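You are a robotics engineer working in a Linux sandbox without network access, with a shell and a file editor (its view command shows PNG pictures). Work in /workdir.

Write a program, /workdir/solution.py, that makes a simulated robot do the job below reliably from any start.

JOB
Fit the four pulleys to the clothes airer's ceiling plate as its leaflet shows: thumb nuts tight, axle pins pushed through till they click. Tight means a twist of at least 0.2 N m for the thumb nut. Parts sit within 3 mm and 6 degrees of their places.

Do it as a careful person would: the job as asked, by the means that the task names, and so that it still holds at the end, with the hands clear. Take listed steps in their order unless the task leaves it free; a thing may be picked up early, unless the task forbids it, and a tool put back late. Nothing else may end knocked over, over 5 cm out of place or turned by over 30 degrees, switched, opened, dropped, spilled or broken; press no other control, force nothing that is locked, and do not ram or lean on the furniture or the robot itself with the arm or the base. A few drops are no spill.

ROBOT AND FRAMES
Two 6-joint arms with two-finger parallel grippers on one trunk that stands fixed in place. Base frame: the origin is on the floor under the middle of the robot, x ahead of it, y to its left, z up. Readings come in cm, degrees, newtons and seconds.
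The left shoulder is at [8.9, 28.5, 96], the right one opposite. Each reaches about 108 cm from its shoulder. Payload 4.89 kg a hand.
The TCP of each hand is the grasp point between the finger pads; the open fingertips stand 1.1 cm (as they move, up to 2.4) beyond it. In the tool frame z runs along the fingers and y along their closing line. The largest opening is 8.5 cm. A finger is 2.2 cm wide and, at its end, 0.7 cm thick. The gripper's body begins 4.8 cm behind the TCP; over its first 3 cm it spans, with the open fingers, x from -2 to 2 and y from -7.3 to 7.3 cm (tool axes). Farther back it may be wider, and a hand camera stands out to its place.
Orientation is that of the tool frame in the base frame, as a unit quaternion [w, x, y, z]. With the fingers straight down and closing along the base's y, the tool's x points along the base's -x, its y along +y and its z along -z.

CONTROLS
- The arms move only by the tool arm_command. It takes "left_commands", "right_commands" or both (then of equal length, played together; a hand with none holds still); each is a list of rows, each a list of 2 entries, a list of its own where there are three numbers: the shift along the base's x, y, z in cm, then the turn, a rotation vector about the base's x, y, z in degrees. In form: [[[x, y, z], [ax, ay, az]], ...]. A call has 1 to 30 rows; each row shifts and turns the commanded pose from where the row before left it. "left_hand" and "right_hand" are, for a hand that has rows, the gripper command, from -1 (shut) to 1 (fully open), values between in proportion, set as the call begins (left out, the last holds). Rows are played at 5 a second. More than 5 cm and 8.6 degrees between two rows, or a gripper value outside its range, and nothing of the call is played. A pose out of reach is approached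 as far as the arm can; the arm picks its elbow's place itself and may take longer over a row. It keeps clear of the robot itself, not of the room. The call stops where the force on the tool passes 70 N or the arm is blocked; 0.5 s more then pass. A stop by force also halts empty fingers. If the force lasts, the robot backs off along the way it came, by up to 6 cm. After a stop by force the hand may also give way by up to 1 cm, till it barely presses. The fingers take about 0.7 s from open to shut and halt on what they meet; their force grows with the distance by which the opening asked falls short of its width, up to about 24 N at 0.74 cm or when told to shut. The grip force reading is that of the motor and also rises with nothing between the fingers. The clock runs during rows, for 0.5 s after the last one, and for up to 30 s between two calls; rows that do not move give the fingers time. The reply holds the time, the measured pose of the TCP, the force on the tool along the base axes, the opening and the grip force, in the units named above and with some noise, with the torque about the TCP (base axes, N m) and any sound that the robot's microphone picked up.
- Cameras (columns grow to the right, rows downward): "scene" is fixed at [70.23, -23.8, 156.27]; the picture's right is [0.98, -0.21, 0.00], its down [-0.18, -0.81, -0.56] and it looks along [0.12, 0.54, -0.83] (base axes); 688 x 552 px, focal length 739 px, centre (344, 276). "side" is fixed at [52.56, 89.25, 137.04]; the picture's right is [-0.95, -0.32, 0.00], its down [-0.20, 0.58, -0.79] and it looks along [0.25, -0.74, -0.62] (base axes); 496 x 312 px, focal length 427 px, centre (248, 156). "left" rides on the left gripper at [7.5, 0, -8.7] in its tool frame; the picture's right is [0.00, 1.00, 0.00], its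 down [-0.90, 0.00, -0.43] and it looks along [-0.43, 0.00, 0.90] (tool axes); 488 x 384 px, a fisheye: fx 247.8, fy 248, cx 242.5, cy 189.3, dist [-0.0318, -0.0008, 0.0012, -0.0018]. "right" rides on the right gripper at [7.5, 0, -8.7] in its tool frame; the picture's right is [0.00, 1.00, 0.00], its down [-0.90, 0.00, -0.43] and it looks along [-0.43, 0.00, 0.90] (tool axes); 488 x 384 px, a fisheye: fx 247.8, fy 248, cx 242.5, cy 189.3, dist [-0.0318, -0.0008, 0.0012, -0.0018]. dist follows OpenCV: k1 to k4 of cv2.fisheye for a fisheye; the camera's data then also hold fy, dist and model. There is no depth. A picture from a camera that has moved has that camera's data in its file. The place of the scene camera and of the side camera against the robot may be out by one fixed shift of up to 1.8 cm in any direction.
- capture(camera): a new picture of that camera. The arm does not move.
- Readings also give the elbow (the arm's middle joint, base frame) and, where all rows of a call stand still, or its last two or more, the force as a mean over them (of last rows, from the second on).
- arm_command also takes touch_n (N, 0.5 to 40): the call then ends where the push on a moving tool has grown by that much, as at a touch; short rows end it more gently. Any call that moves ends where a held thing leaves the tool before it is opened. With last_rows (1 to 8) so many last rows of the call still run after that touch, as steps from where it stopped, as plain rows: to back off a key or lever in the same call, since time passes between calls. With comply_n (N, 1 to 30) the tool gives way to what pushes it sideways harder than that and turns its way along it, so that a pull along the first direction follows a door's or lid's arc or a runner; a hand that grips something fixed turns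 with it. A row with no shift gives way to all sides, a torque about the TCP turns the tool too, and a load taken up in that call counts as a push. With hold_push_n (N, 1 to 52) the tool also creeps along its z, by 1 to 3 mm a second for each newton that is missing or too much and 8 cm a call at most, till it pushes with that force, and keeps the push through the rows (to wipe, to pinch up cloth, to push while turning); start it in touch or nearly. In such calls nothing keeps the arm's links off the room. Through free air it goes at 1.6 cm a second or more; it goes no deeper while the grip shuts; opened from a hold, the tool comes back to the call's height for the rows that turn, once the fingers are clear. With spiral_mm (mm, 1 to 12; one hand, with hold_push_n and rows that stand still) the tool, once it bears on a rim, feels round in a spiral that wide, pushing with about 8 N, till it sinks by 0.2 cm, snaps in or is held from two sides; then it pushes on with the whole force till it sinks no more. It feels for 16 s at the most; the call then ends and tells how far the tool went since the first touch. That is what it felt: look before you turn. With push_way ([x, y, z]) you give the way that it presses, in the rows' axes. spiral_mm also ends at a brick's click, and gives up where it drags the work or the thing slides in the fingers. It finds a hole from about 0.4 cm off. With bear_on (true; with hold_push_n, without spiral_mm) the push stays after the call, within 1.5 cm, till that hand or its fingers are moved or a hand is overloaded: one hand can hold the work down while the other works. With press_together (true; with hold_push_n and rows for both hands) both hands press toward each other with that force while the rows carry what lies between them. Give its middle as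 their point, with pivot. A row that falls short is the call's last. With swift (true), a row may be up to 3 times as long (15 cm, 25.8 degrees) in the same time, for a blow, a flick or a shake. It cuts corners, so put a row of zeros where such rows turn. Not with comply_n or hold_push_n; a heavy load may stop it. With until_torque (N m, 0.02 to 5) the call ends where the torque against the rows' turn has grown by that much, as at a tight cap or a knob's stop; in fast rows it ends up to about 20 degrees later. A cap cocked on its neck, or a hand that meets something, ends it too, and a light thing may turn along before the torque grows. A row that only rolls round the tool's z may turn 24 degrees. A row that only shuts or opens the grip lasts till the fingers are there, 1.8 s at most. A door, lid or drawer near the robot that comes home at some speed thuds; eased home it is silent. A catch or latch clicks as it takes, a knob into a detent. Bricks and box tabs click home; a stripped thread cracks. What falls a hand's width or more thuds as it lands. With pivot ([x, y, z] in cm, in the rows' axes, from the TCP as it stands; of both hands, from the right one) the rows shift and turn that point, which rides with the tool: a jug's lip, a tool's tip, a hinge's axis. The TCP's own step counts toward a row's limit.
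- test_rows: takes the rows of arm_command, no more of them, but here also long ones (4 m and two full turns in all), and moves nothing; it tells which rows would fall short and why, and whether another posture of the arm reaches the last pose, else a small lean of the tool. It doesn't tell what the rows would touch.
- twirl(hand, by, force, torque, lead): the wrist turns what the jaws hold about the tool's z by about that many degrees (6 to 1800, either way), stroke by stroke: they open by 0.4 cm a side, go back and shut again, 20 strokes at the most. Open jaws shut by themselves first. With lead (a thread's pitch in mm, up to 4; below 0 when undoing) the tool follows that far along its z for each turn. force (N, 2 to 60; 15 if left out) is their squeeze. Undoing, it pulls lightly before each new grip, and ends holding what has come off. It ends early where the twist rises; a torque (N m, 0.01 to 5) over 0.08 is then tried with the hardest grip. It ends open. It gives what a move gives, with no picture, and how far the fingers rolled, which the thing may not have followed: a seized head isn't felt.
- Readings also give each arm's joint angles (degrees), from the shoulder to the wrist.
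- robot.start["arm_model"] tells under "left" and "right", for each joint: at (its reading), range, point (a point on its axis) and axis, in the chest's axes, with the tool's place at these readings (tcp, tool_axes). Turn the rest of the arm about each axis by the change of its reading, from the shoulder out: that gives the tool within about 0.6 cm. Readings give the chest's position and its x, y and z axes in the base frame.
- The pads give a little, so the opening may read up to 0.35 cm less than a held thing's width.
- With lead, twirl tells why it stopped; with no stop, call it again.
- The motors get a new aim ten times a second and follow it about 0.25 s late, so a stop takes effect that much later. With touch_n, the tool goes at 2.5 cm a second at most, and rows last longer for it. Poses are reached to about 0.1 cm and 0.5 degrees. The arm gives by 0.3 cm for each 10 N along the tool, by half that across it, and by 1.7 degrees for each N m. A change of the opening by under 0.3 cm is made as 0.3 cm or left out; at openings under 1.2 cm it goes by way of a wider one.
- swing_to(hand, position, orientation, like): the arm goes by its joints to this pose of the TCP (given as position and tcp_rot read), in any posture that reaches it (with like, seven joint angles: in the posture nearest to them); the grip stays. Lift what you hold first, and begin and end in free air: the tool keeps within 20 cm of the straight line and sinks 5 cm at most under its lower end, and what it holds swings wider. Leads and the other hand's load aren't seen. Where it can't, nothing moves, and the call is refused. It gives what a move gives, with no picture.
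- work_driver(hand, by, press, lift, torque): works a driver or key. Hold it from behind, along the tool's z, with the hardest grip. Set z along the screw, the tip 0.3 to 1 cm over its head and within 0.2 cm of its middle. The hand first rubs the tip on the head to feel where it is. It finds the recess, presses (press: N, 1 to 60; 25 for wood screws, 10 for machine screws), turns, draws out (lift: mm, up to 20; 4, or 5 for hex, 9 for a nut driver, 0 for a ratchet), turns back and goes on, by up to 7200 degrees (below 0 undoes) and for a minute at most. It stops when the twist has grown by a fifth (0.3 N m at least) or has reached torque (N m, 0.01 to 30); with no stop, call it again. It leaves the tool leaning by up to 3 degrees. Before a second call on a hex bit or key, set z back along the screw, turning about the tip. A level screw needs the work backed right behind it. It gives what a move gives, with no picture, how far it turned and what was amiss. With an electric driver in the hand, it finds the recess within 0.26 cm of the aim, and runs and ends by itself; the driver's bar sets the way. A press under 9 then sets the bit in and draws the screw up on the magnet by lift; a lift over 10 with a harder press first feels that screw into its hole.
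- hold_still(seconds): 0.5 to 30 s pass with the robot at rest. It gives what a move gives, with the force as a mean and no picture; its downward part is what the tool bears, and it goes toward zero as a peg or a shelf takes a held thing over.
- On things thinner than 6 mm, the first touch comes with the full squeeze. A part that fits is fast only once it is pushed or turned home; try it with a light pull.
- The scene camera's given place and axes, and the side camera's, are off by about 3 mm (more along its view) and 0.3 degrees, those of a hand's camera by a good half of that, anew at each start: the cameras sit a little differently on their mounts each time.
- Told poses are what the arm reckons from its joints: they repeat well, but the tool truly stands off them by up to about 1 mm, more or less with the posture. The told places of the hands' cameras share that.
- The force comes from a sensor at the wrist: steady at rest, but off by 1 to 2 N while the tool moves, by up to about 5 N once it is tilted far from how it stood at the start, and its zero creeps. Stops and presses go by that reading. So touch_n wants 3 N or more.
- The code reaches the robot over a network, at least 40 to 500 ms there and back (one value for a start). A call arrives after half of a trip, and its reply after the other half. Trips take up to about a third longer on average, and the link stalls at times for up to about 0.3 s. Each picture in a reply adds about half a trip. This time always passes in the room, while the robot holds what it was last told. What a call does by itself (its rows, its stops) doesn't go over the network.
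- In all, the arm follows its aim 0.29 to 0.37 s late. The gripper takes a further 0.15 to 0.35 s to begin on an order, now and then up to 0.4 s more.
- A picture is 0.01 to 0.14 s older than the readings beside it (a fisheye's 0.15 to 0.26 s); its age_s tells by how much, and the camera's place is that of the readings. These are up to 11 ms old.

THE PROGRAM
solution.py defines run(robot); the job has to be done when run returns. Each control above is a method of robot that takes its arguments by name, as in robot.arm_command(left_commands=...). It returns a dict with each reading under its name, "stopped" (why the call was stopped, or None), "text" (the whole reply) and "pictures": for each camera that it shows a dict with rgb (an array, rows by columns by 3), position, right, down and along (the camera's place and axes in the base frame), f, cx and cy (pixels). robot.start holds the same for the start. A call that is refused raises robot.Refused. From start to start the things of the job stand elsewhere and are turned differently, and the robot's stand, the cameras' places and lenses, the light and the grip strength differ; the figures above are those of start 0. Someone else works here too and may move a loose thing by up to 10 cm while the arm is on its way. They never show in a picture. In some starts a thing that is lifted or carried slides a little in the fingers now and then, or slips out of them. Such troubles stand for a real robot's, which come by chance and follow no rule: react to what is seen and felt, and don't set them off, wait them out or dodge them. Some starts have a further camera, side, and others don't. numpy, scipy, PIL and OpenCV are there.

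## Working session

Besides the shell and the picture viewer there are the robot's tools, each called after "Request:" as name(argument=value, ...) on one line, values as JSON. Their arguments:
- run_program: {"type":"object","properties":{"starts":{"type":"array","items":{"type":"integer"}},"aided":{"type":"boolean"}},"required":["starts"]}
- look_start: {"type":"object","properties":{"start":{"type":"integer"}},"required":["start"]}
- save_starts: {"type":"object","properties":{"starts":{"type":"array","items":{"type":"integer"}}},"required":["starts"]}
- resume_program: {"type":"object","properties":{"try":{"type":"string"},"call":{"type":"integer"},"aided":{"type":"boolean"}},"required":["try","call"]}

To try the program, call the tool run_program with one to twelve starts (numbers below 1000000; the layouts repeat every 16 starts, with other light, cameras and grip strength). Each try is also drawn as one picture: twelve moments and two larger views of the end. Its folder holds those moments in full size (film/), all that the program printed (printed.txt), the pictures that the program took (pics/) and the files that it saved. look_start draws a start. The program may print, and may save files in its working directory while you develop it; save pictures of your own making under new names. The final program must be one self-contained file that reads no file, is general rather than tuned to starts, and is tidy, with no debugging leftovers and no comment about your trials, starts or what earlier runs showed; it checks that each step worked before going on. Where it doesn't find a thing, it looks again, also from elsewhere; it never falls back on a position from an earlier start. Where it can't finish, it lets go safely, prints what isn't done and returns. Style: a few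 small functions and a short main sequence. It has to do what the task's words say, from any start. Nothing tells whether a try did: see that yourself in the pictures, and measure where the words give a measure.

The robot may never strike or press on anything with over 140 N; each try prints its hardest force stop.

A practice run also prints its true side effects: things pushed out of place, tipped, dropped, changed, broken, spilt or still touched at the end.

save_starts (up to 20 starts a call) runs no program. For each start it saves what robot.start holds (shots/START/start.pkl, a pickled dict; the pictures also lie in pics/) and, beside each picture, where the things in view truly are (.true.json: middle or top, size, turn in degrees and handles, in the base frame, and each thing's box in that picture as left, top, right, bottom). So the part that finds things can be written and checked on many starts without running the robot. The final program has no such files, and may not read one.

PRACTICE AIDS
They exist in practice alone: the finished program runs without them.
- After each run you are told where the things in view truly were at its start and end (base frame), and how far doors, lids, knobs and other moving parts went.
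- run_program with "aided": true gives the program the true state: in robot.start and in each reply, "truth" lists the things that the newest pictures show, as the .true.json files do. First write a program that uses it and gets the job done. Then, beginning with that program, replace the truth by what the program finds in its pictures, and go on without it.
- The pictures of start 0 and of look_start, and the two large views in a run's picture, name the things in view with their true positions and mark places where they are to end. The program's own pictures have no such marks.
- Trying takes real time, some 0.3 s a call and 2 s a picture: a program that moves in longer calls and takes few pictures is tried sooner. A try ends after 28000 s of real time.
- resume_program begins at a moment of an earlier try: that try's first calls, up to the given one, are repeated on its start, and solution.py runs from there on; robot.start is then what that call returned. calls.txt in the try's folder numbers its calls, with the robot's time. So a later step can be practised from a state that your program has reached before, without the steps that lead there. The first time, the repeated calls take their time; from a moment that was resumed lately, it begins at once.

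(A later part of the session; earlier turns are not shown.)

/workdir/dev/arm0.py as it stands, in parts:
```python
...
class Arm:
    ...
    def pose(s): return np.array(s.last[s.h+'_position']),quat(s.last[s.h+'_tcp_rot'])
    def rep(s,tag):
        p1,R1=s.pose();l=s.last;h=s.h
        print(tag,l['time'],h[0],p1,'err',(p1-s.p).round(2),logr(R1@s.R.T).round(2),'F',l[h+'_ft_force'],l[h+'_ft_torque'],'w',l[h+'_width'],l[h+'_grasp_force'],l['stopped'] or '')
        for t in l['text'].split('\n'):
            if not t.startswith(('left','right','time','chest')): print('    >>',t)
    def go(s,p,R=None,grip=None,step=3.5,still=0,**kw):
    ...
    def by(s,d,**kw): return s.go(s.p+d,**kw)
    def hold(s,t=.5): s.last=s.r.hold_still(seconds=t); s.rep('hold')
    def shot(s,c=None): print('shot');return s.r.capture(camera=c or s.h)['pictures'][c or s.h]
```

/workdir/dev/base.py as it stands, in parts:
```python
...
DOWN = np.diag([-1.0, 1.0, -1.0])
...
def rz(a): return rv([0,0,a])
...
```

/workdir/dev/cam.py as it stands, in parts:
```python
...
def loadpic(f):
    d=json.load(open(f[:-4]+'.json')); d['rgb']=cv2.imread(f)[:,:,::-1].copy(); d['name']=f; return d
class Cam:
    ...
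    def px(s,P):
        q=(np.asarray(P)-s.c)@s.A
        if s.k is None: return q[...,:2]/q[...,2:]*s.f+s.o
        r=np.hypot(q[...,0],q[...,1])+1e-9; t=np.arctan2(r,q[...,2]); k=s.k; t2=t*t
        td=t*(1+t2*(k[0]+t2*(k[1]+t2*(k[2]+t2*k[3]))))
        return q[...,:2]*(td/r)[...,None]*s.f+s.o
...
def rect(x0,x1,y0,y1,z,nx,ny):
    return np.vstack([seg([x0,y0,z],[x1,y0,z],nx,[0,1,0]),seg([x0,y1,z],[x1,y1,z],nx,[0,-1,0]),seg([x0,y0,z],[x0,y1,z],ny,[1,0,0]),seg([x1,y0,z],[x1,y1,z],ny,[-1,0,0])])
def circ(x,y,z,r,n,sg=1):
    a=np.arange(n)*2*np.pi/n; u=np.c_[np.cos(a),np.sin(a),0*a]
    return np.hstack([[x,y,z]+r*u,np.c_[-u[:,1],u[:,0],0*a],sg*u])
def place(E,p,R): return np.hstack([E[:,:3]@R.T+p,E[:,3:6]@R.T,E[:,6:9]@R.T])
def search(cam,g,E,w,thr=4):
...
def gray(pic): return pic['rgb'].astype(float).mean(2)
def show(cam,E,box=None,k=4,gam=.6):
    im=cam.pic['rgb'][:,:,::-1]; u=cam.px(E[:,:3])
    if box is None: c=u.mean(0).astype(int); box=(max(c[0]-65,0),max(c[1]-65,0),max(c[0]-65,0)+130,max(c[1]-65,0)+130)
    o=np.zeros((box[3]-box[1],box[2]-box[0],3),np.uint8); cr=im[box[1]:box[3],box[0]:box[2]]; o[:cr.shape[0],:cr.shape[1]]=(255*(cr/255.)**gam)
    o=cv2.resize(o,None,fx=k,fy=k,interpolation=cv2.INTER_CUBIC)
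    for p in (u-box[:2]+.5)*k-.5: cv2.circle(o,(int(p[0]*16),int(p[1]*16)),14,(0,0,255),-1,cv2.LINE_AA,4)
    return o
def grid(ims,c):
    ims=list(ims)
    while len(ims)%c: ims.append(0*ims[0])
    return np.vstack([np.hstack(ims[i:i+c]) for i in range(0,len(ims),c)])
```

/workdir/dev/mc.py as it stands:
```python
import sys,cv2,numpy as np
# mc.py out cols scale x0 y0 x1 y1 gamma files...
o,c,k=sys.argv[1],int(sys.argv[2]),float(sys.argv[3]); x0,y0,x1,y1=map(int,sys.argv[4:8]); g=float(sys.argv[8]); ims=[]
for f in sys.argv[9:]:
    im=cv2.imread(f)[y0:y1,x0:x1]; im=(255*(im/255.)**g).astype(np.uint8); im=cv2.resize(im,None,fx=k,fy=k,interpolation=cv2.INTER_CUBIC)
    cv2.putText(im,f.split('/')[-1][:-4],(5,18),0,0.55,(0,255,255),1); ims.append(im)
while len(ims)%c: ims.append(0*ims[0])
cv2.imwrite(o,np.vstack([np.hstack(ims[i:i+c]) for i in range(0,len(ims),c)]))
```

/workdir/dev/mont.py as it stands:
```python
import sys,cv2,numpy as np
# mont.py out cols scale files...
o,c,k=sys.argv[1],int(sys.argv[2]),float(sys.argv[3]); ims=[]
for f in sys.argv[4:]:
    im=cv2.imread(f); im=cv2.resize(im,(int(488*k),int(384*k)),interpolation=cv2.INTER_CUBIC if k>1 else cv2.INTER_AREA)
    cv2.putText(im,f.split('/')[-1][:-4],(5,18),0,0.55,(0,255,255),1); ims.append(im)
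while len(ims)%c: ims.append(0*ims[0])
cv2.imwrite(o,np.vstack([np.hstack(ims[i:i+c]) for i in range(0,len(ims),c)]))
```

```bash
cd /workdir; head -48 runs/003_start0/printed.txt | cut -c1-200; P=runs/003_start0/pics; python3 dev/mc.py v/a.png 5 2 160 150 320 330 0.7 $(ls $P/*left.png | tail -n +2)
```

```text
go 3.0 l [76.04 25.99 79.98] err [ 0.04 -0.01 -0.02] [ 0.23  0.01 -0.05] F [0.1, -0.3, 0.3] [0.04, 0.0, 0.0] w 0.0 18.9 
hold 4.4 l [76.03 26.02 79.99] err [ 0.03  0.02 -0.01] [ 0.23 -0.11 -0.05] F [-0.1, -0.4, 0.2] [0.05, -0.01, 0.01] w 0.0 19.2 
hold 6.0 l [76.03 26.02 79.99] err [ 0.03  0.02 -0.01] [ 0.23 -0.11 -0.05] F [0.0, -0.1, 0.0] [0.01, -0.01, 0.0] w 0.0 19.0 
hold 7.4 l [76.03 26.02 79.99] err [ 0.03  0.02 -0.01] [ 0.23 -0.11 -0.05] F [-0.1, -0.1, 0.1] [0.01, -0.01, 0.01] w 0.0 19.8 
go 8.7 l [76.03 26.02 79.99] err [ 0.    0.02 -0.01] [ 0.23 -0.11 -0.05] F [0.1, -0.3, 0.2] [0.03, 0.01, 0.02] w 0.0 18.9 
go 10.0 l [76.1  25.99 79.97] err [ 0.04 -0.01 -0.03] [ 0.23 -0.11 -0.05] F [0.2, 0.0, 0.2] [0.0, 0.01, 0.02] w 0.0 19.3 
go 11.5 l [76.1  25.99 79.98] err [ 0.01 -0.01 -0.02] [ 0.23 -0.11 -0.05] F [0.2, -0.1, 0.0] [0.01, 0.01, 0.02] w 0.0 19.1 
go 12.8 l [76.1  25.99 79.98] err [-0.02 -0.01 -0.02] [ 0.23 -0.11 -0.05] F [0.2, 0.0, 0.1] [-0.01, 0.01, 0.01] w 0.0 19.2 
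go 14.2 l [76.1  26.   79.98] err [-0.05  0.   -0.02] [ 0.23 -0.11 -0.05] F [0.2, 0.0, -0.1] [0.0, 0.01, 0.02] w 0.0 19.3 
go 15.5 l [76.21 25.97 79.96] err [ 0.03 -0.03 -0.04] [ 0.23 -0.11 -0.05] F [-0.1, 0.1, 0.0] [-0.03, -0.02, 0.01] w 0.0 19.2 
go 16.9 l [76.21 25.97 79.97] err [ 0.06 -0.03 -0.03] [ 0.23 -0.11 -0.05] F [-0.1, -0.1, -0.1] [0.01, -0.03, 0.0] w 0.0 19.3 
go 18.1 l [76.09 25.98 79.99] err [-0.03 -0.02 -0.01] [ 0.23 -0.11 -0.05] F [-0.2, 0.1, -0.1] [-0.02, -0.03, 0.0] w 0.0 20.0 
go 19.4 l [76.09 25.98 79.98] err [ 0.   -0.02 -0.02] [ 0.23 -0.11 -0.05] F [0.0, 0.0, -0.1] [0.01, 0.0, 0.0] w 0.0 19.2 
go 20.7 l [76.09 25.98 79.98] err [ 0.03 -0.02 -0.02] [ 0.23 -0.11 -0.05] F [-0.1, -0.2, -0.1] [0.03, -0.01, 0.01] w 0.0 19.0 
go 22.0 l [76.01 26.01 79.98] err [-0.02  0.01 -0.02] [ 0.23 -0.11 -0.05] F [0.0, 0.1, -0.1] [-0.02, 0.0, 0.0] w 0.0 19.6 
go 23.3 l [76.   26.01 79.97] err [ 0.    0.01 -0.03] [ 0.23 -0.11 -0.05] F [0.1, 0.0, 0.0] [0.01, 0.01, 0.0] w 0.0 19.5 
go 24.7 l [76.   26.01 79.97] err [ 0.   -0.02 -0.03] [ 0.23 -0.11 -0.05] F [0.0, -0.1, -0.1] [0.02, -0.01, 0.01] w 0.0 19.6 
go 26.0 l [76.04 26.11 79.98] err [ 0.04  0.05 -0.02] [ 0.12 -0.11 -0.05] F [-0.1, 0.0, -0.1] [0.0, -0.02, 0.0] w 0.0 19.7 
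go 27.3 l [76.03 26.11 79.98] err [ 0.03  0.02 -0.02] [ 0.23 -0.11 -0.05] F [0.0, -0.1, -0.2] [0.02, -0.01, 0.0] w 0.0 18.7 
go 28.6 l [76.03 26.1  79.98] err [ 0.03 -0.02 -0.02] [ 0.23 -0.11 -0.05] F [-0.1, -0.1, -0.3] [0.02, -0.02, 0.0] w 0.0 19.3 
go 29.9 l [76.02 26.19 79.99] err [ 0.02  0.04 -0.01] [ 0.23 -0.11 -0.05] F [0.0, 0.2, -0.2] [-0.03, -0.01, 0.0] w 0.0 19.5 
go 31.2 l [76.03 26.2  80.  ] err [0.03 0.02 0.  ] [ 0.23 -0.11 -0.05] F [-0.1, -0.1, -0.2] [0.01, -0.02, 0.0] w 0.0 18.9 
go 32.5 l [76.02 26.2  80.  ] err [0.02 0.02 0.  ] [ 0.23 -0.11 -0.2 ] F [0.0, -0.1, -0.3] [0.02, -0.01, 0.0] w 0.0 19.4 
go 33.8 l [76.02 26.2  80.  ] err [0.02 0.02 0.  ] [ 0.23 -0.11  0.1 ] F [-0.3, -0.1, -0.4] [0.01, -0.05, 0.01] w 0.0 19.5 
go 35.2 l [76.03 26.2  80.  ] err [0.03 0.02 0.  ] [ 0.23 -0.1  -0.05] F [-0.2, -0.2, -0.3] [0.02, -0.03, 0.0] w 0.0 19.3 
go 36.5 l [76.02 26.2  80.  ] err [0.02 0.02 0.  ] [ 0.23 -0.1  -0.2 ] F [-0.2, -0.2, -0.3] [0.03, -0.02, 0.01] w 0.0 19.4 
go 37.9 l [76.03 26.2  80.  ] err [0.03 0.02 0.  ] [ 0.23 -0.1  -0.35] F [-0.4, 0.2, -0.3] [-0.02, -0.05, 0.01] w 0.0 19.9 
go 39.4 l [76.03 25.98 75.64] err [ 0.03 -0.02  0.04] [ 0.11  0.   -0.17] F [-0.6, -0.1, -0.1] [0.0, -0.08, 0.0] w 0.0 19.3 
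go 42.7 l [76.   25.99 74.77] err [ 0.   -0.01  0.67] [ 0.11  0.   -0.17] F [-0.1, 0.2, 0.5] [-0.01, -0.01, 0.0] w 0.0 19.2 stopped in row 12 (left hand): the force on the tool changed by as much as w
    >> stopped in row 12 (left hand): the force on the tool changed by as much as was asked; the commanded pose now lies on the row's line, as far along as the tool got
hold 44.1 l [76.   25.99 74.77] err [0. 0. 0.] [0. 0. 0.] F [-0.1, 0.0, 0.1] [0.01, -0.02, 0.0] w 0.0 19.4 
go 45.5 l [76.   25.99 74.77] err [0. 0. 0.] [0. 0. 0.] F [-0.2, 0.1, 0.0] [-0.01, -0.03, 0.0] w 0.0 19.4 
go 47.8 l [76.   25.99 74.76] err [0.   0.   0.19] [0. 0. 0.] F [-1.2, 0.5, 4.6] [-0.01, 0.02, 0.0] w 0.0 13.7 
go 50.1 l [76.   25.99 74.76] err [0.   0.   0.39] [0. 0. 0.] F [-2.8, 0.4, 8.6] [0.01, 0.02, -0.01] w 0.0 14.1 
shot
go 52.1 l [76.02 25.99 77.28] err [ 0.02  0.   -0.09] [0. 0. 0.] F [-0.3, -0.3, -0.4] [0.04, -0.05, 0.01] w 0.0 19.4 
hold 53.6 l [76.02 25.99 77.28] err [ 0.02  0.   -0.09] [0. 0. 0.] F [-0.1, -0.2, -0.4] [0.03, -0.03, 0.0] w 0.0 19.1 
go 54.9 l [76.06 26.   80.36] err [ 0.06  0.01 -0.01] [ 0.12 -0.11 -0.  ] F [0.0, 0.2, -0.5] [-0.02, -0.01, 0.0] w 0.0 19.1 
go 57.5 l [90.93 41.58 80.02] err [-0.    0.07  0.02] [-0.31 -0.18  0.05] F [-0.5, 0.3, -0.3] [-0.04, -0.09, 0.0] w 4.44 0.0 
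shot
go 60.3 l [90.97 41.55 75.59] err [ 0.04  0.04 -0.01] [-0.2  -0.16 -0.09] F [-0.1, -0.5, 0.0] [0.08, -0.03, 0.0] w 4.44 0.2 
shot
go 63.7 l [90.97 41.55 75.61] err [0.04 0.04 0.01] [-0.2  -0.16 -0.09] F [0.2, -0.5, 0.1] [0.07, -0.01, 0.0] w 3.0 23.8 
shot
go 65.9 l [90.94 41.56 79.57] err [ 0.01  0.05 -0.03] [-0.2  -0.16 -0.09] F [-0.4, 0.1, -1.4] [-0.02, -0.04, -0.01] w 3.0 23.9 
shot
go 68.7 l [75.5  36.92 79.99] err [-0.03 -0.01 -0.01] [-0.12  0.11  0.06] F [0.6, 0.1, -1.1] [-0.01, 0.1, 0.0] w 3.0 24.1 
go 70.3 l [75.54 36.92 77.9 ] err [ 0.01 -0.01  0.  ] [-0.12  0.11  0.06] F [0.0, 0.0, -0.8] [0.0, -0.01, 0.0] w 3.0 23.6 
```

View /workdir/v/a.png

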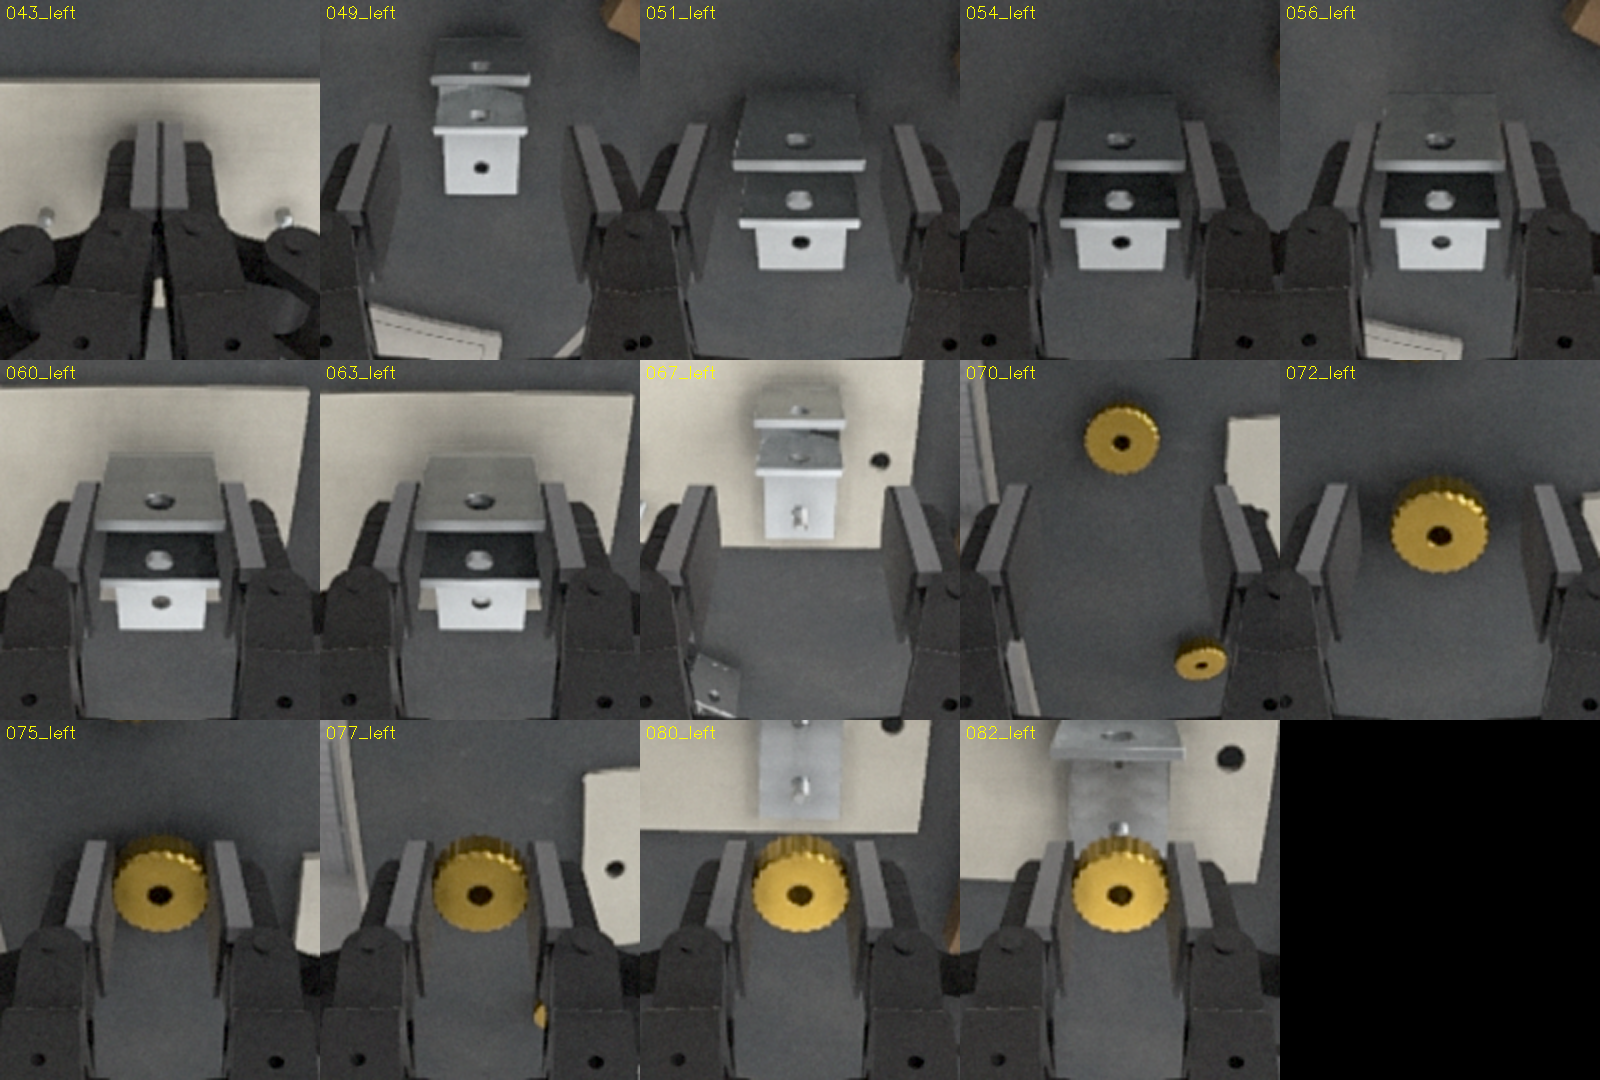

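```bash
cd /workdir; cat > dev/cal3.py <<'E'
from cam import *
np.set_printoptions(suppress=True,linewidth=200)
P='../runs/002_start0/pics/'
X=np.load('cal1.npy'); fix=X[:6]
def plate(x):
    E=np.vstack([rect(-4.505,4.505,-15.51,15.51,0,18,50),circ(0,14.1,0,.435,12),circ(0,-14.1,0,.435,12)])
    return place(E,x[:3],rz(x[3]))
def fitplate(c,g):
    x=X[6:10].copy()
    for w in (3,2):
        u,n,ok,b=search(c,g,plate(x),w,15); ok&=(u[:,1]<210)
        x=least_squares(lambda y:((c.px(plate(y)[:,:3])-u)*n).sum(1)[ok],x,loss='soft_l1',f_scale=.3).x
    return x
ims=[]
for i,sy in ((29,10.8),(32,3.6),(35,3.6),(35,10.8),(37,3.6),(40,-3.6),(42,-10.8),(27,10.8)):
    p=loadpic(P+f'{i:03d}_left.png'); c=Cam(p,fix); x=fitplate(c,gray(p))
    E=place(np.vstack([circ(0,sy,0,.25,12),circ(0,sy,.3,.25,12),circ(0,sy,.6,.02,3),circ(2.4,sy,0,.3,12),circ(2.4,sy,1.5,.22,12)]),x[:3],rz(x[3]))
    u=c.px(E[:,:3]).mean(0).astype(int)
    ims.append(show(c,E,(u[0]-36,u[1]-36,u[0]+36,u[1]+36),7,1.2))
cv2.imwrite('../v/b.png',grid(ims,3))
def yoke(x):
    E=np.vstack([rect(-5.655,-5.35,-1.51,1.51,3.39,1,10),rect(-3.855,-3.55,-1.51,1.51,3.39,1,10),rect(-.6,1.415,-1.51,1.51,.3,6,10)[np.r_[0:12,22:32]],circ(0,0,.3,.316,12)])
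    return place(E,x[:3],rz(x[3]))
for i,x in ((49,[95.16,43.33,72.1,23.27]),(51,[95.16,43.33,72.1,23.27]),(54,[95.16,43.33,72.1,23.27]),(60,[80.11,37.28,74.4,4.4]),(63,[80.11,37.28,73.9,4.4]),(67,[80.11,37.28,72.5,4.4])):
    p=loadpic(f'../runs/003_start0/pics/{i:03d}_left.png'); c=Cam(p,fix); g=gray(p); x=np.array(x)
    for w in (3,2,1.5):
        u,n,ok,b=search(c,g,yoke(x),w,15)
        r=least_squares(lambda y:((c.px(yoke(y)[:,:3])-u)*n).sum(1)[ok],x,loss='soft_l1',f_scale=.3); x=r.x
    y=fitplate(c,g) if i>59 else X[6:10]
    print(i,x.round(3),r.fun.std().round(2),y.round(3),(rz(y[3]).T@(x[:3]-y[:3])).round(3))
E
cd dev; python3 cal3.py
```

```text
49 [95.125 43.289 72.129 23.056] 0.28 [78.552 26.33  72.499  4.41 ] [17.828 15.634 -0.371]
51 [95.168 43.347 72.093 23.349] 0.22 [78.552 26.33  72.499  4.41 ] [17.875 15.689 -0.406]
54 [95.159 43.355 72.089 23.258] 0.21 [78.552 26.33  72.499  4.41 ] [17.867 15.697 -0.41 ]
60 [80.166 37.307 74.315  4.625] 0.26 [78.517 26.32  72.511  4.301] [ 2.468 10.832  1.803]
63 [80.184 37.314 73.819  4.583] 0.24 [78.758 26.605 71.688  3.982] [ 2.166 10.584  2.131]
67 [80.048 37.231 72.459  4.124] 0.25 [78.53  26.322 72.495  4.362] [ 2.343 10.762 -0.035]
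```

View /workdir/v/b.png

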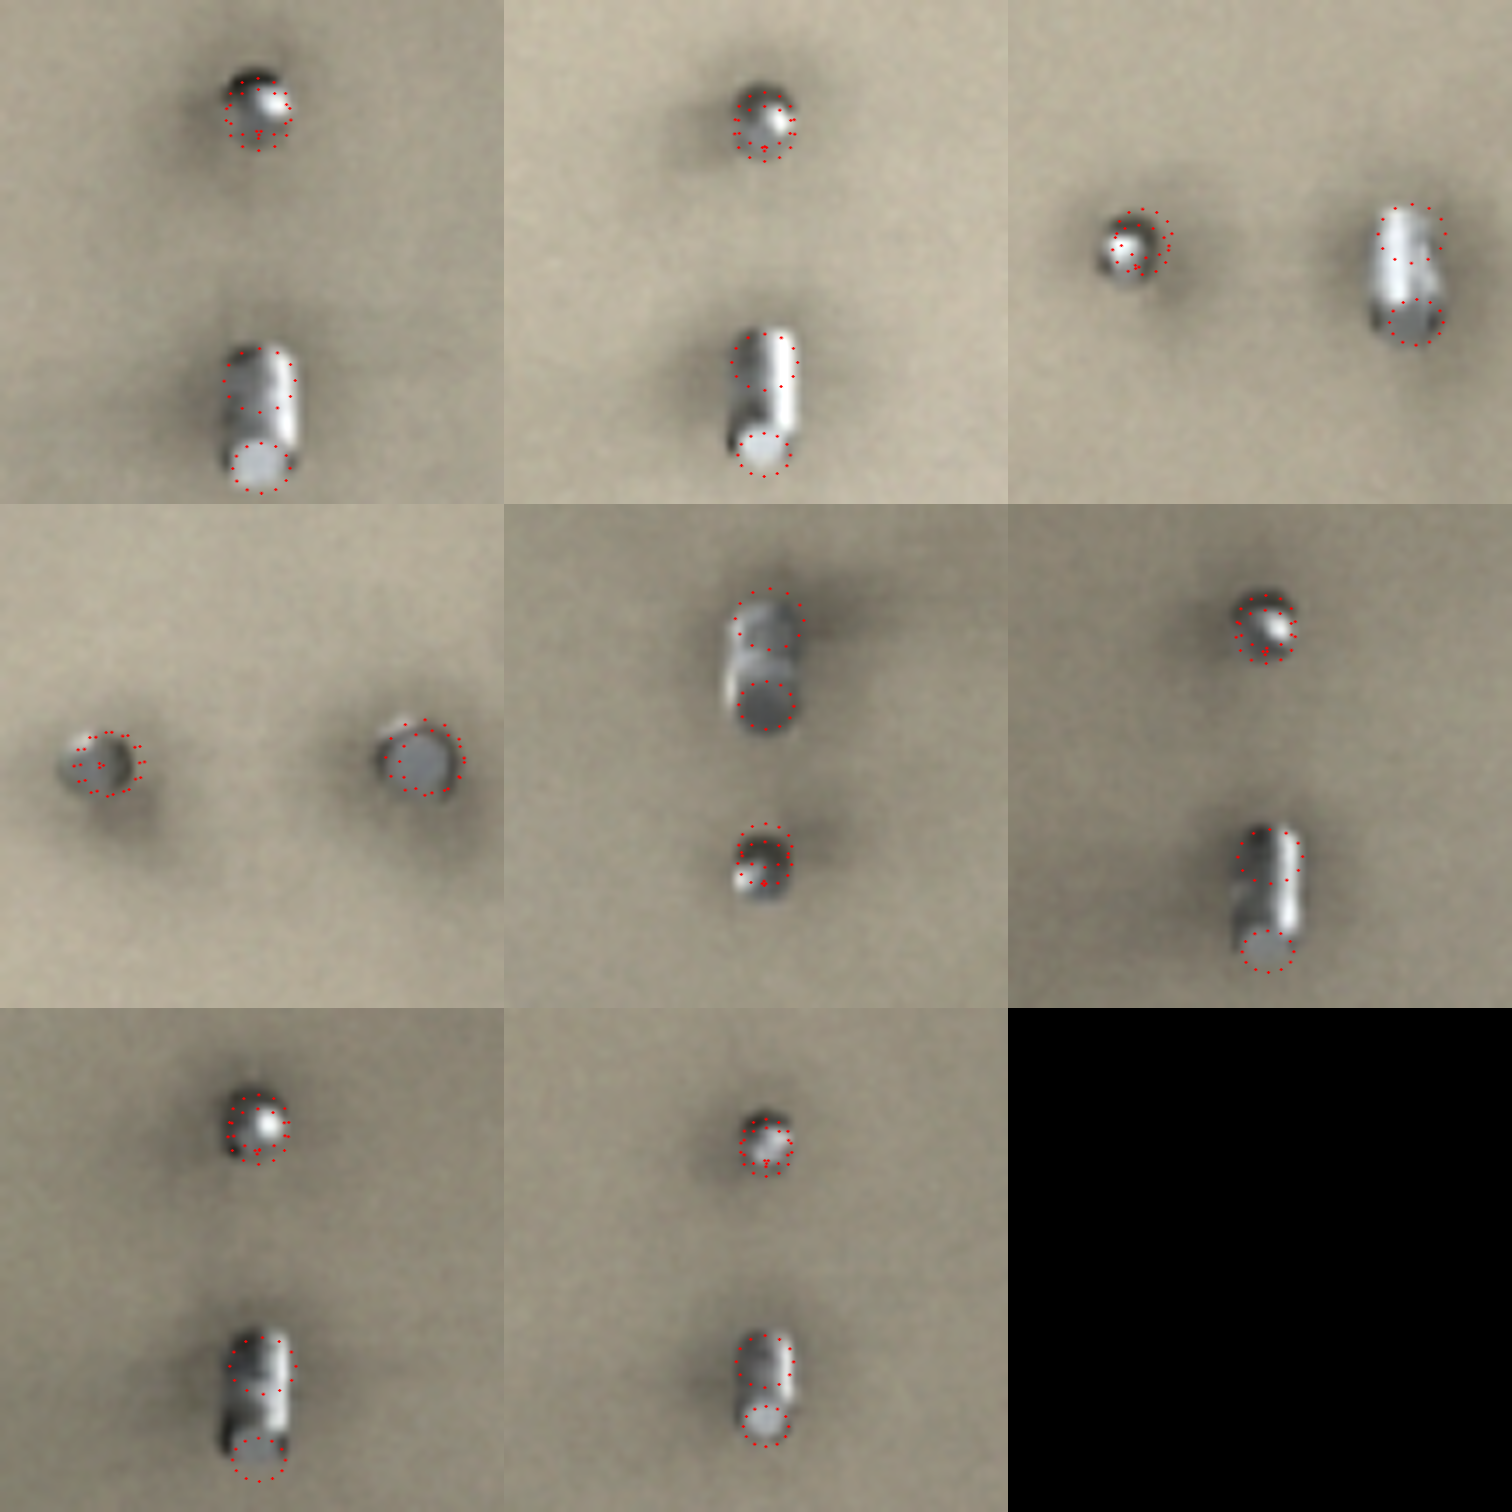

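```bash
cd /workdir; cat > dev/cal4.py <<'E'
from cam import *
np.set_printoptions(suppress=True,linewidth=200)
X=np.load('cal1.npy'); fix=X[:6]
P2='../runs/002_start0/pics/';P3='../runs/003_start0/pics/'
def nut(x): return place(np.vstack([circ(0,0,0,x[3],48,-1),circ(0,0,0,x[4],16)]),x[:3],np.eye(3))
pics=[loadpic(f) for f in (P2+'047_left.png',P2+'050_left.png',P2+'042_left.png',P3+'070_left.png',P3+'072_left.png')]
x=np.array([75.65,6.55,73.5,1.27,.28])
for w in (3,2,1.5):
    obs=[(Cam(p,fix),)+search(Cam(p,fix),p['rgb'][...,0].astype(float),nut(x),w,15) for p in pics]
    r=least_squares(lambda y:np.concatenate([((c.px(nut(y)[:,:3])-u)*n).sum(1)[ok] for c,u,n,ok,b in obs]),x,loss='soft_l1',f_scale=.3);x=r.x
print(x,r.fun.std())
ims=[show(o[0],nut(x),k=3) for o in obs]
for i,y in ((75,[75.6,6.55,73.5]),(82,[80.06,37.33,75.9])):
    p=loadpic(P3+f'{i:03d}_left.png');c=Cam(p,fix);y=np.array(y)
    for w in (3,2,1.5):
        u,n,ok,b=search(c,p['rgb'][...,0].astype(float)-p['rgb'][...,2],nut(np.r_[y,x[3:]]),w,15)
        y[:2]=least_squares(lambda z:((c.px(nut(np.r_[z,y[2],x[3:]])[:,:3])-u)*n).sum(1)[ok],y[:2],loss='soft_l1',f_scale=.3).x
    print(i,y, rz(4.41).T@(y-[78.525,26.32,72.5])); ims.append(show(c,nut(np.r_[y,x[3:]]),k=3))
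cv2.imwrite('../v/a.png',grid(ims,4))
# pin: silhouettes
def cyl(c,p,a,t0,t1,r,n):
    out=[]
    for t in np.linspace(t0,t1,n):
        q=p+a*t; s=np.cross(a,q-c.c); s/=np.linalg.norm(s)
        out+=[np.r_[q+r*s,a,-s],np.r_[q-r*s,a,s]]
    return np.array(out)
def ring(p,a,t,r,n=16):
    u=np.cross(a,[0,0,1]);u/=np.linalg.norm(u);v=np.cross(u,a);b=np.linspace(0,np.pi,n)
    return np.array([np.r_[p+a*t+r*(u*np.cos(k)+v*np.sin(k)),u,a] for k in b])
ims=[]
for i in (52,55,57):
    p=loadpic(P2+f'{i:03d}_left.png');c=Cam(p,fix)
    o=np.array([65.55,32.0,73.6]);a=rz(2)[:,0]
    E=np.vstack([cyl(c,o,a,-.7,1.8,.28,6),ring(o,a,-2.1,.7),ring(o,a,-.7,.7),ring(o,a,2.1,.02,3)])
    u=c.px(E[:,:3]).mean(0).astype(int); ims.append(show(c,E,(u[0]-50,u[1]-50,u[0]+50,u[1]+50),5,.8))
for i,o in ((60,[69.9,47.8,74.45]),(62,[74.9,47.6,74.45]),(65,[74.9,47.6,74.45])):
    p=loadpic(P2+f'{i:03d}_left.png');c=Cam(p,fix);a=rz(-2)[:,0];o=np.array(o)
    E=np.vstack([ring(o,a,-.65,1.85),ring(o,a,.65,1.85),ring(o,a,-.65,.3,6)])
    u=c.px(E[:,:3]).mean(0).astype(int); ims.append(show(c,E,(u[0]-50,u[1]-50,u[0]+50,u[1]+50),5,.8))
cv2.imwrite('../v/b.png',grid(ims,3))
E
cd dev; python3 cal4.py
```

```text
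[75.69573676  6.57255298 73.41734632  1.27813822  0.31383024] 0.48630847509064185
75 [75.60200801  6.61502936 73.5       ] [ -4.42951322 -19.4218733    1.        ]
82 [80.13006522 37.37407483 75.9       ] [ 2.45029465 10.8979292   3.4       ]
```

View /workdir/v/b.png

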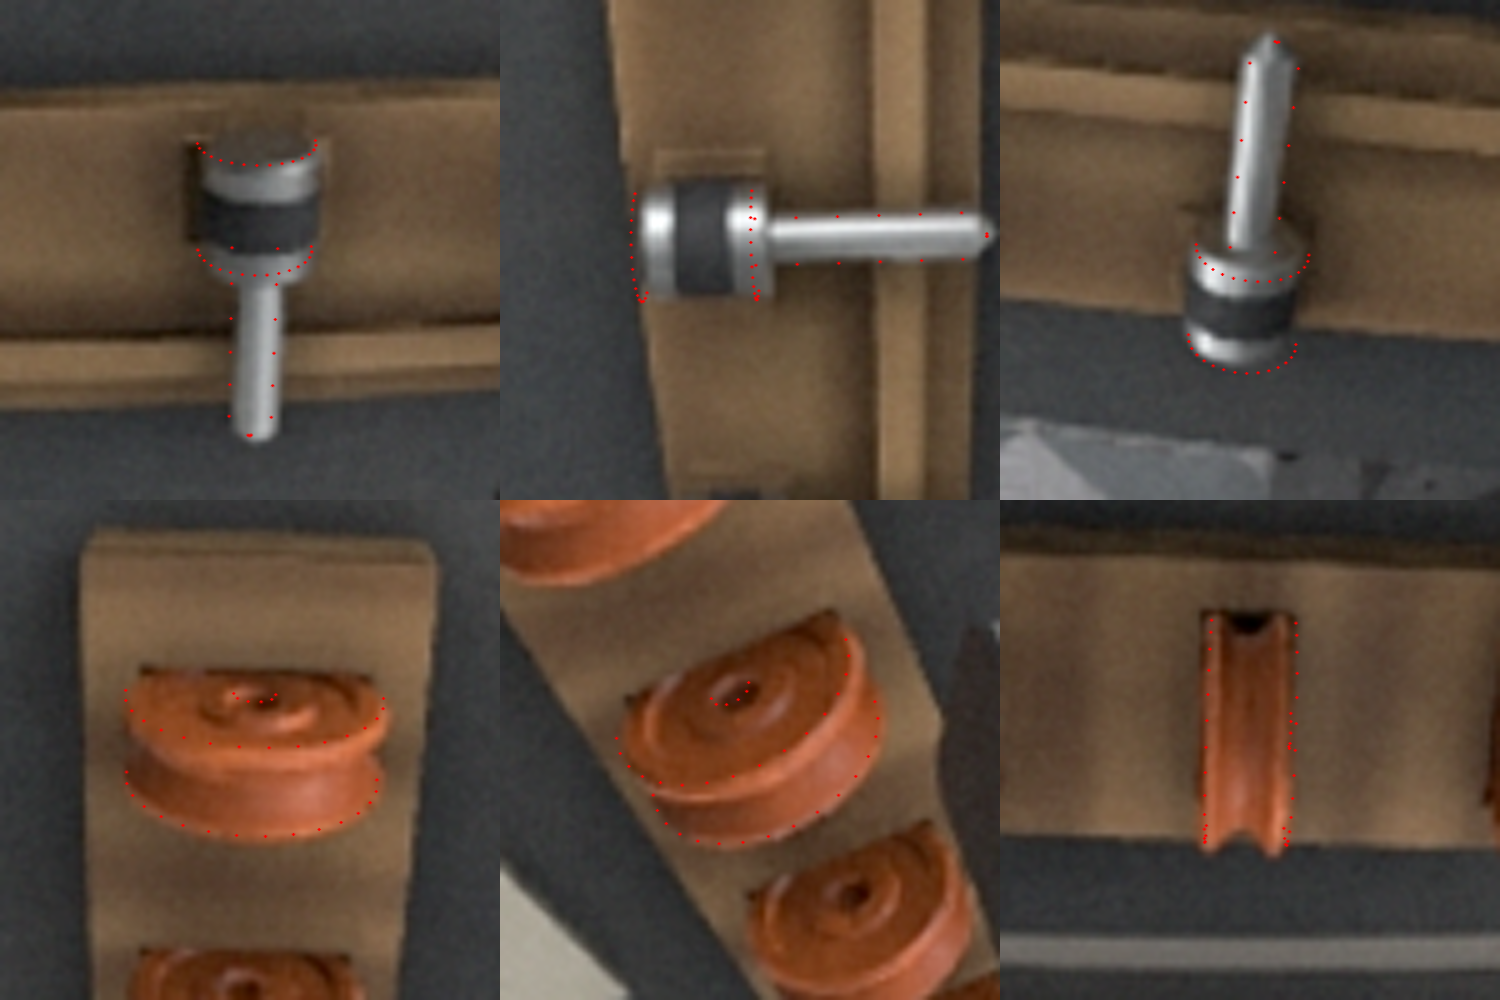

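```bash
cd /workdir; cat > dev/e3.py <<'E'
def run(robot):
    L=Arm(robot,'left')
    PR=rz(4.41);PP=np.array([78.552,26.33,72.4])
    L.by([-.09,-.11,0],still=2);L.shot()
    L.by([0,0,-1.2],step=.1,touch_n=4);L.hold();L.shot()
    L.by([0,0,0],still=5,hold_push_n=6);L.shot()
    for k in range(3):
        L.last=robot.twirl(hand='left',by=1440,force=15,torque=.3,lead=1.0);L.p,L.R=L.pose();L.rep('twirl');print(L.last['text']);print(L.last.keys());L.shot()
        if L.last['stopped']:break
    L.shot('scene')
    L.by([0,0,5]);L.go(L.p,PR@DOWN);L.shot()
E
cat dev/base.py dev/arm0.py dev/e3.py > solution.py; tail -3 runs/003_start0/calls.txt
```

```text
65 96.6 s capture
66 98.6 s arm_command
67 99.1 s capture
```

Request:
resume_program(try="runs/003_start0", call=66, aided=true)

```text
start 0: the program ran to its end; ended at 322 s after 17 calls; force stops 0; side effects: none; picture: runs/004_start0/film.png
truly, at the start (base frame, cm): ceiling plate middle [78.5, 26.3, 72.9], turned -86.0 degrees; pulley yoke middle [93.1, 42.5, 73.7], turned -67.0 degrees; pulley wheel middle [69.9, 47.8, 74.4], turned -92.0 degrees; pulley yoke middle [94.8, 31.6, 73.7], turned -120.0 degrees; pulley wheel middle [74.9, 47.6, 74.4], turned -92.0 degrees; pulley yoke middle [93.7, 24.6, 73.7], turned -96.0 degrees; pulley wheel middle [79.9, 47.4, 74.4], turned -92.0 degrees; pulley yoke middle [97.0, 17.8, 73.7], turned -110.0 degrees; pulley wheel middle [84.9, 47.3, 74.4], turned -92.0 degrees; thumb nut middle [88.0, 10.5, 72.7], turned 164.0 degrees; axle pin middle [65.4, 37.0, 73.5], turned -88.0 degrees; thumb nut middle [102.0, 10.6, 72.7], turned -117.0 degrees; axle pin middle [65.5, 32.0, 73.5], turned -88.0 degrees; thumb nut middle [69.7, 6.0,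 72.7], turned -36.0 degrees; axle pin middle [65.7, 27.0, 73.5], turned -88.0 degrees; thumb nut middle [75.6, 6.5, 72.7], turned 133.0 degrees
truly, at the end (base frame, cm): ceiling plate middle [75.8, 27.0, 72.9], turned -100.0 degrees; pulley yoke middle [77.9, 37.6, 74.1], turned -100.0 degrees; pulley wheel middle [69.9, 47.8, 74.4], turned -92.0 degrees; pulley yoke middle [94.8, 31.6, 73.7], turned -120.0 degrees; pulley wheel middle [74.9, 47.6, 74.4], turned -92.0 degrees; pulley yoke middle [93.7, 24.6, 73.7], turned -96.0 degrees; pulley wheel middle [79.9, 47.4, 74.4], turned -92.0 degrees; pulley yoke middle [97.0, 17.8, 73.7], turned -110.0 degrees; pulley wheel middle [84.9, 47.3, 74.4], turned -92.0 degrees; thumb nut middle [88.0, 10.5, 72.7], turned 164.0 degrees; axle pin middle [65.4, 37.0, 73.5], turned -88.0 degrees; thumb nut middle [102.0, 10.6, 72.7], turned -117.0 degrees; axle pin middle [65.5, 32.0, 73.5], turned -88.0 degrees; thumb nut middle [69.7, 6.0, 72.7], turned -36.0 degrees; axle pin middle [65.7, 27.0, 73.5], turned -88.0 degrees; thumb nut middle [80.0, 37.2, 73.4], turned 102.0 degrees
0, 0.0, 1.0, 0.0]
right_ft_force: [-1.0, -0.2, 0.4]
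right_mean force: [-0.83, -0.34, 0.28]
right_ft_torque: [0.04, -0.13, 0.0]
right_width: 8.53
right_grasp_force: 0.1
right_joint angles: [28.4, 21.6, 0.0, 79.4, 101.0, 90.0, 28.5]
right_elbow: [19.39, -33.91, 135.5]
chest position: [0.01, 0.0, 95.99]
chest axes: [[1.0, 0.0, 0.0], [0.0, 1.0, 0.0], [0.0, 0.0, 1.0]]
fingers rolled: 900.0
strokes: 6
dict_keys(['stopped', 'text', 'time', 'left_position', 'left_tcp_rot', 'left_ft_force', 'left_mean force', 'left_ft_torque', 'left_width', 'left_grasp_force', 'left_joint angles', 'left_elbow', 'right_position', 'right_tcp_rot', 'right_ft_force', 'right_mean force', 'right_ft_torque', 'right_width', 'right_grasp_force', 'right_joint angles', 'right_elbow', 'chest position', 'chest axes', 'fingers rolled', 'strokes', 'truth', 'pictures'])
shot
twirl 314.2 l [79.93 37.15 75.3 ] err [0. 0. 0.] [0. 0. 0.] F [-0.2, -0.2, -0.1] [0.01, -0.03, -0.01] w 3.84 0.1 
    >> fingers rolled: 459.0
    >> strokes: 8
time: 314.2
left_position: [79.93, 37.15, 75.3]
left_tcp_rot: [-0.003, 0.872, 0.489, -0.001]
left_ft_force: [-0.2, -0.2, -0.1]
left_mean force: [-0.27, -0.25, -0.81]
left_ft_torque: [0.01, -0.03, -0.01]
left_width: 3.84
left_grasp_force: 0.1
left_joint angles: [-6.6, 49.2, 0.0, 78.9, 127.9, 90.4, -128.0]
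left_elbow: [38.09, 45.01, 123.8]
right_position: [56.04, 0.34, 103.81]
right_tcp_rot: [0.0, 0.0, 1.0, 0.0]
right_ft_force: [-0.6, 0.2, 0.8]
right_mean force: [-0.7, -0.01, 0.81]
right_ft_torque: [-0.02, -0.07, 0.01]
right_width: 8.53
right_grasp_force: 0.2
right_joint angles: [28.4, 21.6, 0.0, 79.4, 101.0, 90.0, 28.5]
right_elbow: [19.39, -33.91, 135.5]
chest position: [0.01, 0.0, 95.99]
chest axes: [[1.0, 0.0, 0.0], [0.0, 1.0, 0.0], [0.0, 0.0, 1.0]]
fingers rolled: 459.0
strokes: 8
dict_keys(['stopped', 'text', 'time', 'left_position', 'left_tcp_rot', 'left_ft_force', 'left_mean force', 'left_ft_torque', 'left_width', 'left_grasp_force', 'left_joint angles', 'left_elbow', 'right_position', 'right_tcp_rot', 'right_ft_force', 'right_mean force', 'right_ft_torque', 'right_width', 'right_grasp_force', 'right_joint angles', 'right_elbow', 'chest position', 'chest axes', 'fingers rolled', 'strokes', 'truth', 'pictures'])
shot
shot
go 317.1 l [79.94 37.15 80.25] err [ 0.01  0.   -0.05] [0. 0. 0.] F [-0.1, 0.0, -0.1] [0.0, -0.03, 0.0] w 3.84 0.2 
go 321.4 l [79.95 37.14 80.28] err [ 0.02 -0.01 -0.02] [-0.01  0.23  0.06] F [0.0, 0.5, 0.0] [-0.09, -0.02, 0.0] w 3.84 0.1 
shot
```

```bash
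cd /workdir; grep -v '^left\|^right\|^chest\|^dict' runs/004_start0/printed.txt | cut -c1-400; P=runs/004_start0/pics; ls $P; python3 dev/mont.py v/a.png 3 1.05 $(ls $P/*left.png) $(ls $P/*scene.png | tail -1)
```

```text
go 100.3 l [80.   37.24 77.08] err [ 0.05  0.01 -0.01] [0. 0. 0.] F [-0.2, 0.2, -0.3] [-0.03, -0.04, 0.0] w 2.52 24.0 
shot
go 104.3 l [79.95 37.25 76.42] err [0.   0.02 0.53] [0. 0. 0.] F [0.1, -0.1, -0.6] [0.0, 0.0, 0.0] w 2.52 23.6 stopped in row 12 (left hand): the force on the tool changed by as much as was asked; the commanded pose now lies on the row's line, as far along as the tool got
    >> stopped in row 12 (left hand): the force on the tool changed by as much as was asked; the commanded pose now lies on the row's line, as far along as the tool got
hold 105.9 l [79.95 37.25 76.42] err [0. 0. 0.] [0. 0. 0.] F [-0.2, 0.2, -0.6] [-0.03, -0.04, 0.01] w 2.52 23.8 
shot
go 108.9 l [79.93 37.26 75.97] err [-0.02  0.01 -0.45] [0. 0. 0.] F [-1.6, 0.4, 4.4] [-0.05, 0.0, -0.02] w 2.52 24.0 
shot
twirl 176.1 l [80.02 37.21 75.6 ] err [0. 0. 0.] [0. 0. 0.] F [0.0, 0.1, 0.0] [-0.02, -0.02, 0.02] w 3.84 0.1 
    >> fingers rolled: 1050.0
    >> strokes: 7
time: 176.1
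fingers rolled: 1050.0
strokes: 7
shot
twirl 240.0 l [80.01 37.2  75.26] err [0. 0. 0.] [0. 0. 0.] F [0.0, -0.2, 0.1] [0.01, -0.01, 0.0] w 3.84 0.1 
    >> fingers rolled: 900.0
    >> strokes: 6
time: 240.0
fingers rolled: 900.0
strokes: 6
shot
twirl 314.2 l [79.93 37.15 75.3 ] err [0. 0. 0.] [0. 0. 0.] F [-0.2, -0.2, -0.1] [0.01, -0.03, -0.01] w 3.84 0.1 
    >> fingers rolled: 459.0
    >> strokes: 8
time: 314.2
fingers rolled: 459.0
strokes: 8
shot
shot
go 317.1 l [79.94 37.15 80.25] err [ 0.01  0.   -0.05] [0. 0. 0.] F [-0.1, 0.0, -0.1] [0.0, -0.03, 0.0] w 3.84 0.2 
go 321.4 l [79.95 37.14 80.28] err [ 0.02 -0.01 -0.02] [-0.01  0.23  0.06] F [0.0, 0.5, 0.0] [-0.09, -0.02, 0.0] w 3.84 0.1 
shot
085_left.json
085_left.png
089_left.json
089_left.png
091_left.json
091_left.png
094_left.json
094_left.png
097_left.json
097_left.png
100_left.json
100_left.png
101_scene.json
101_scene.png
104_left.json
104_left.png
```

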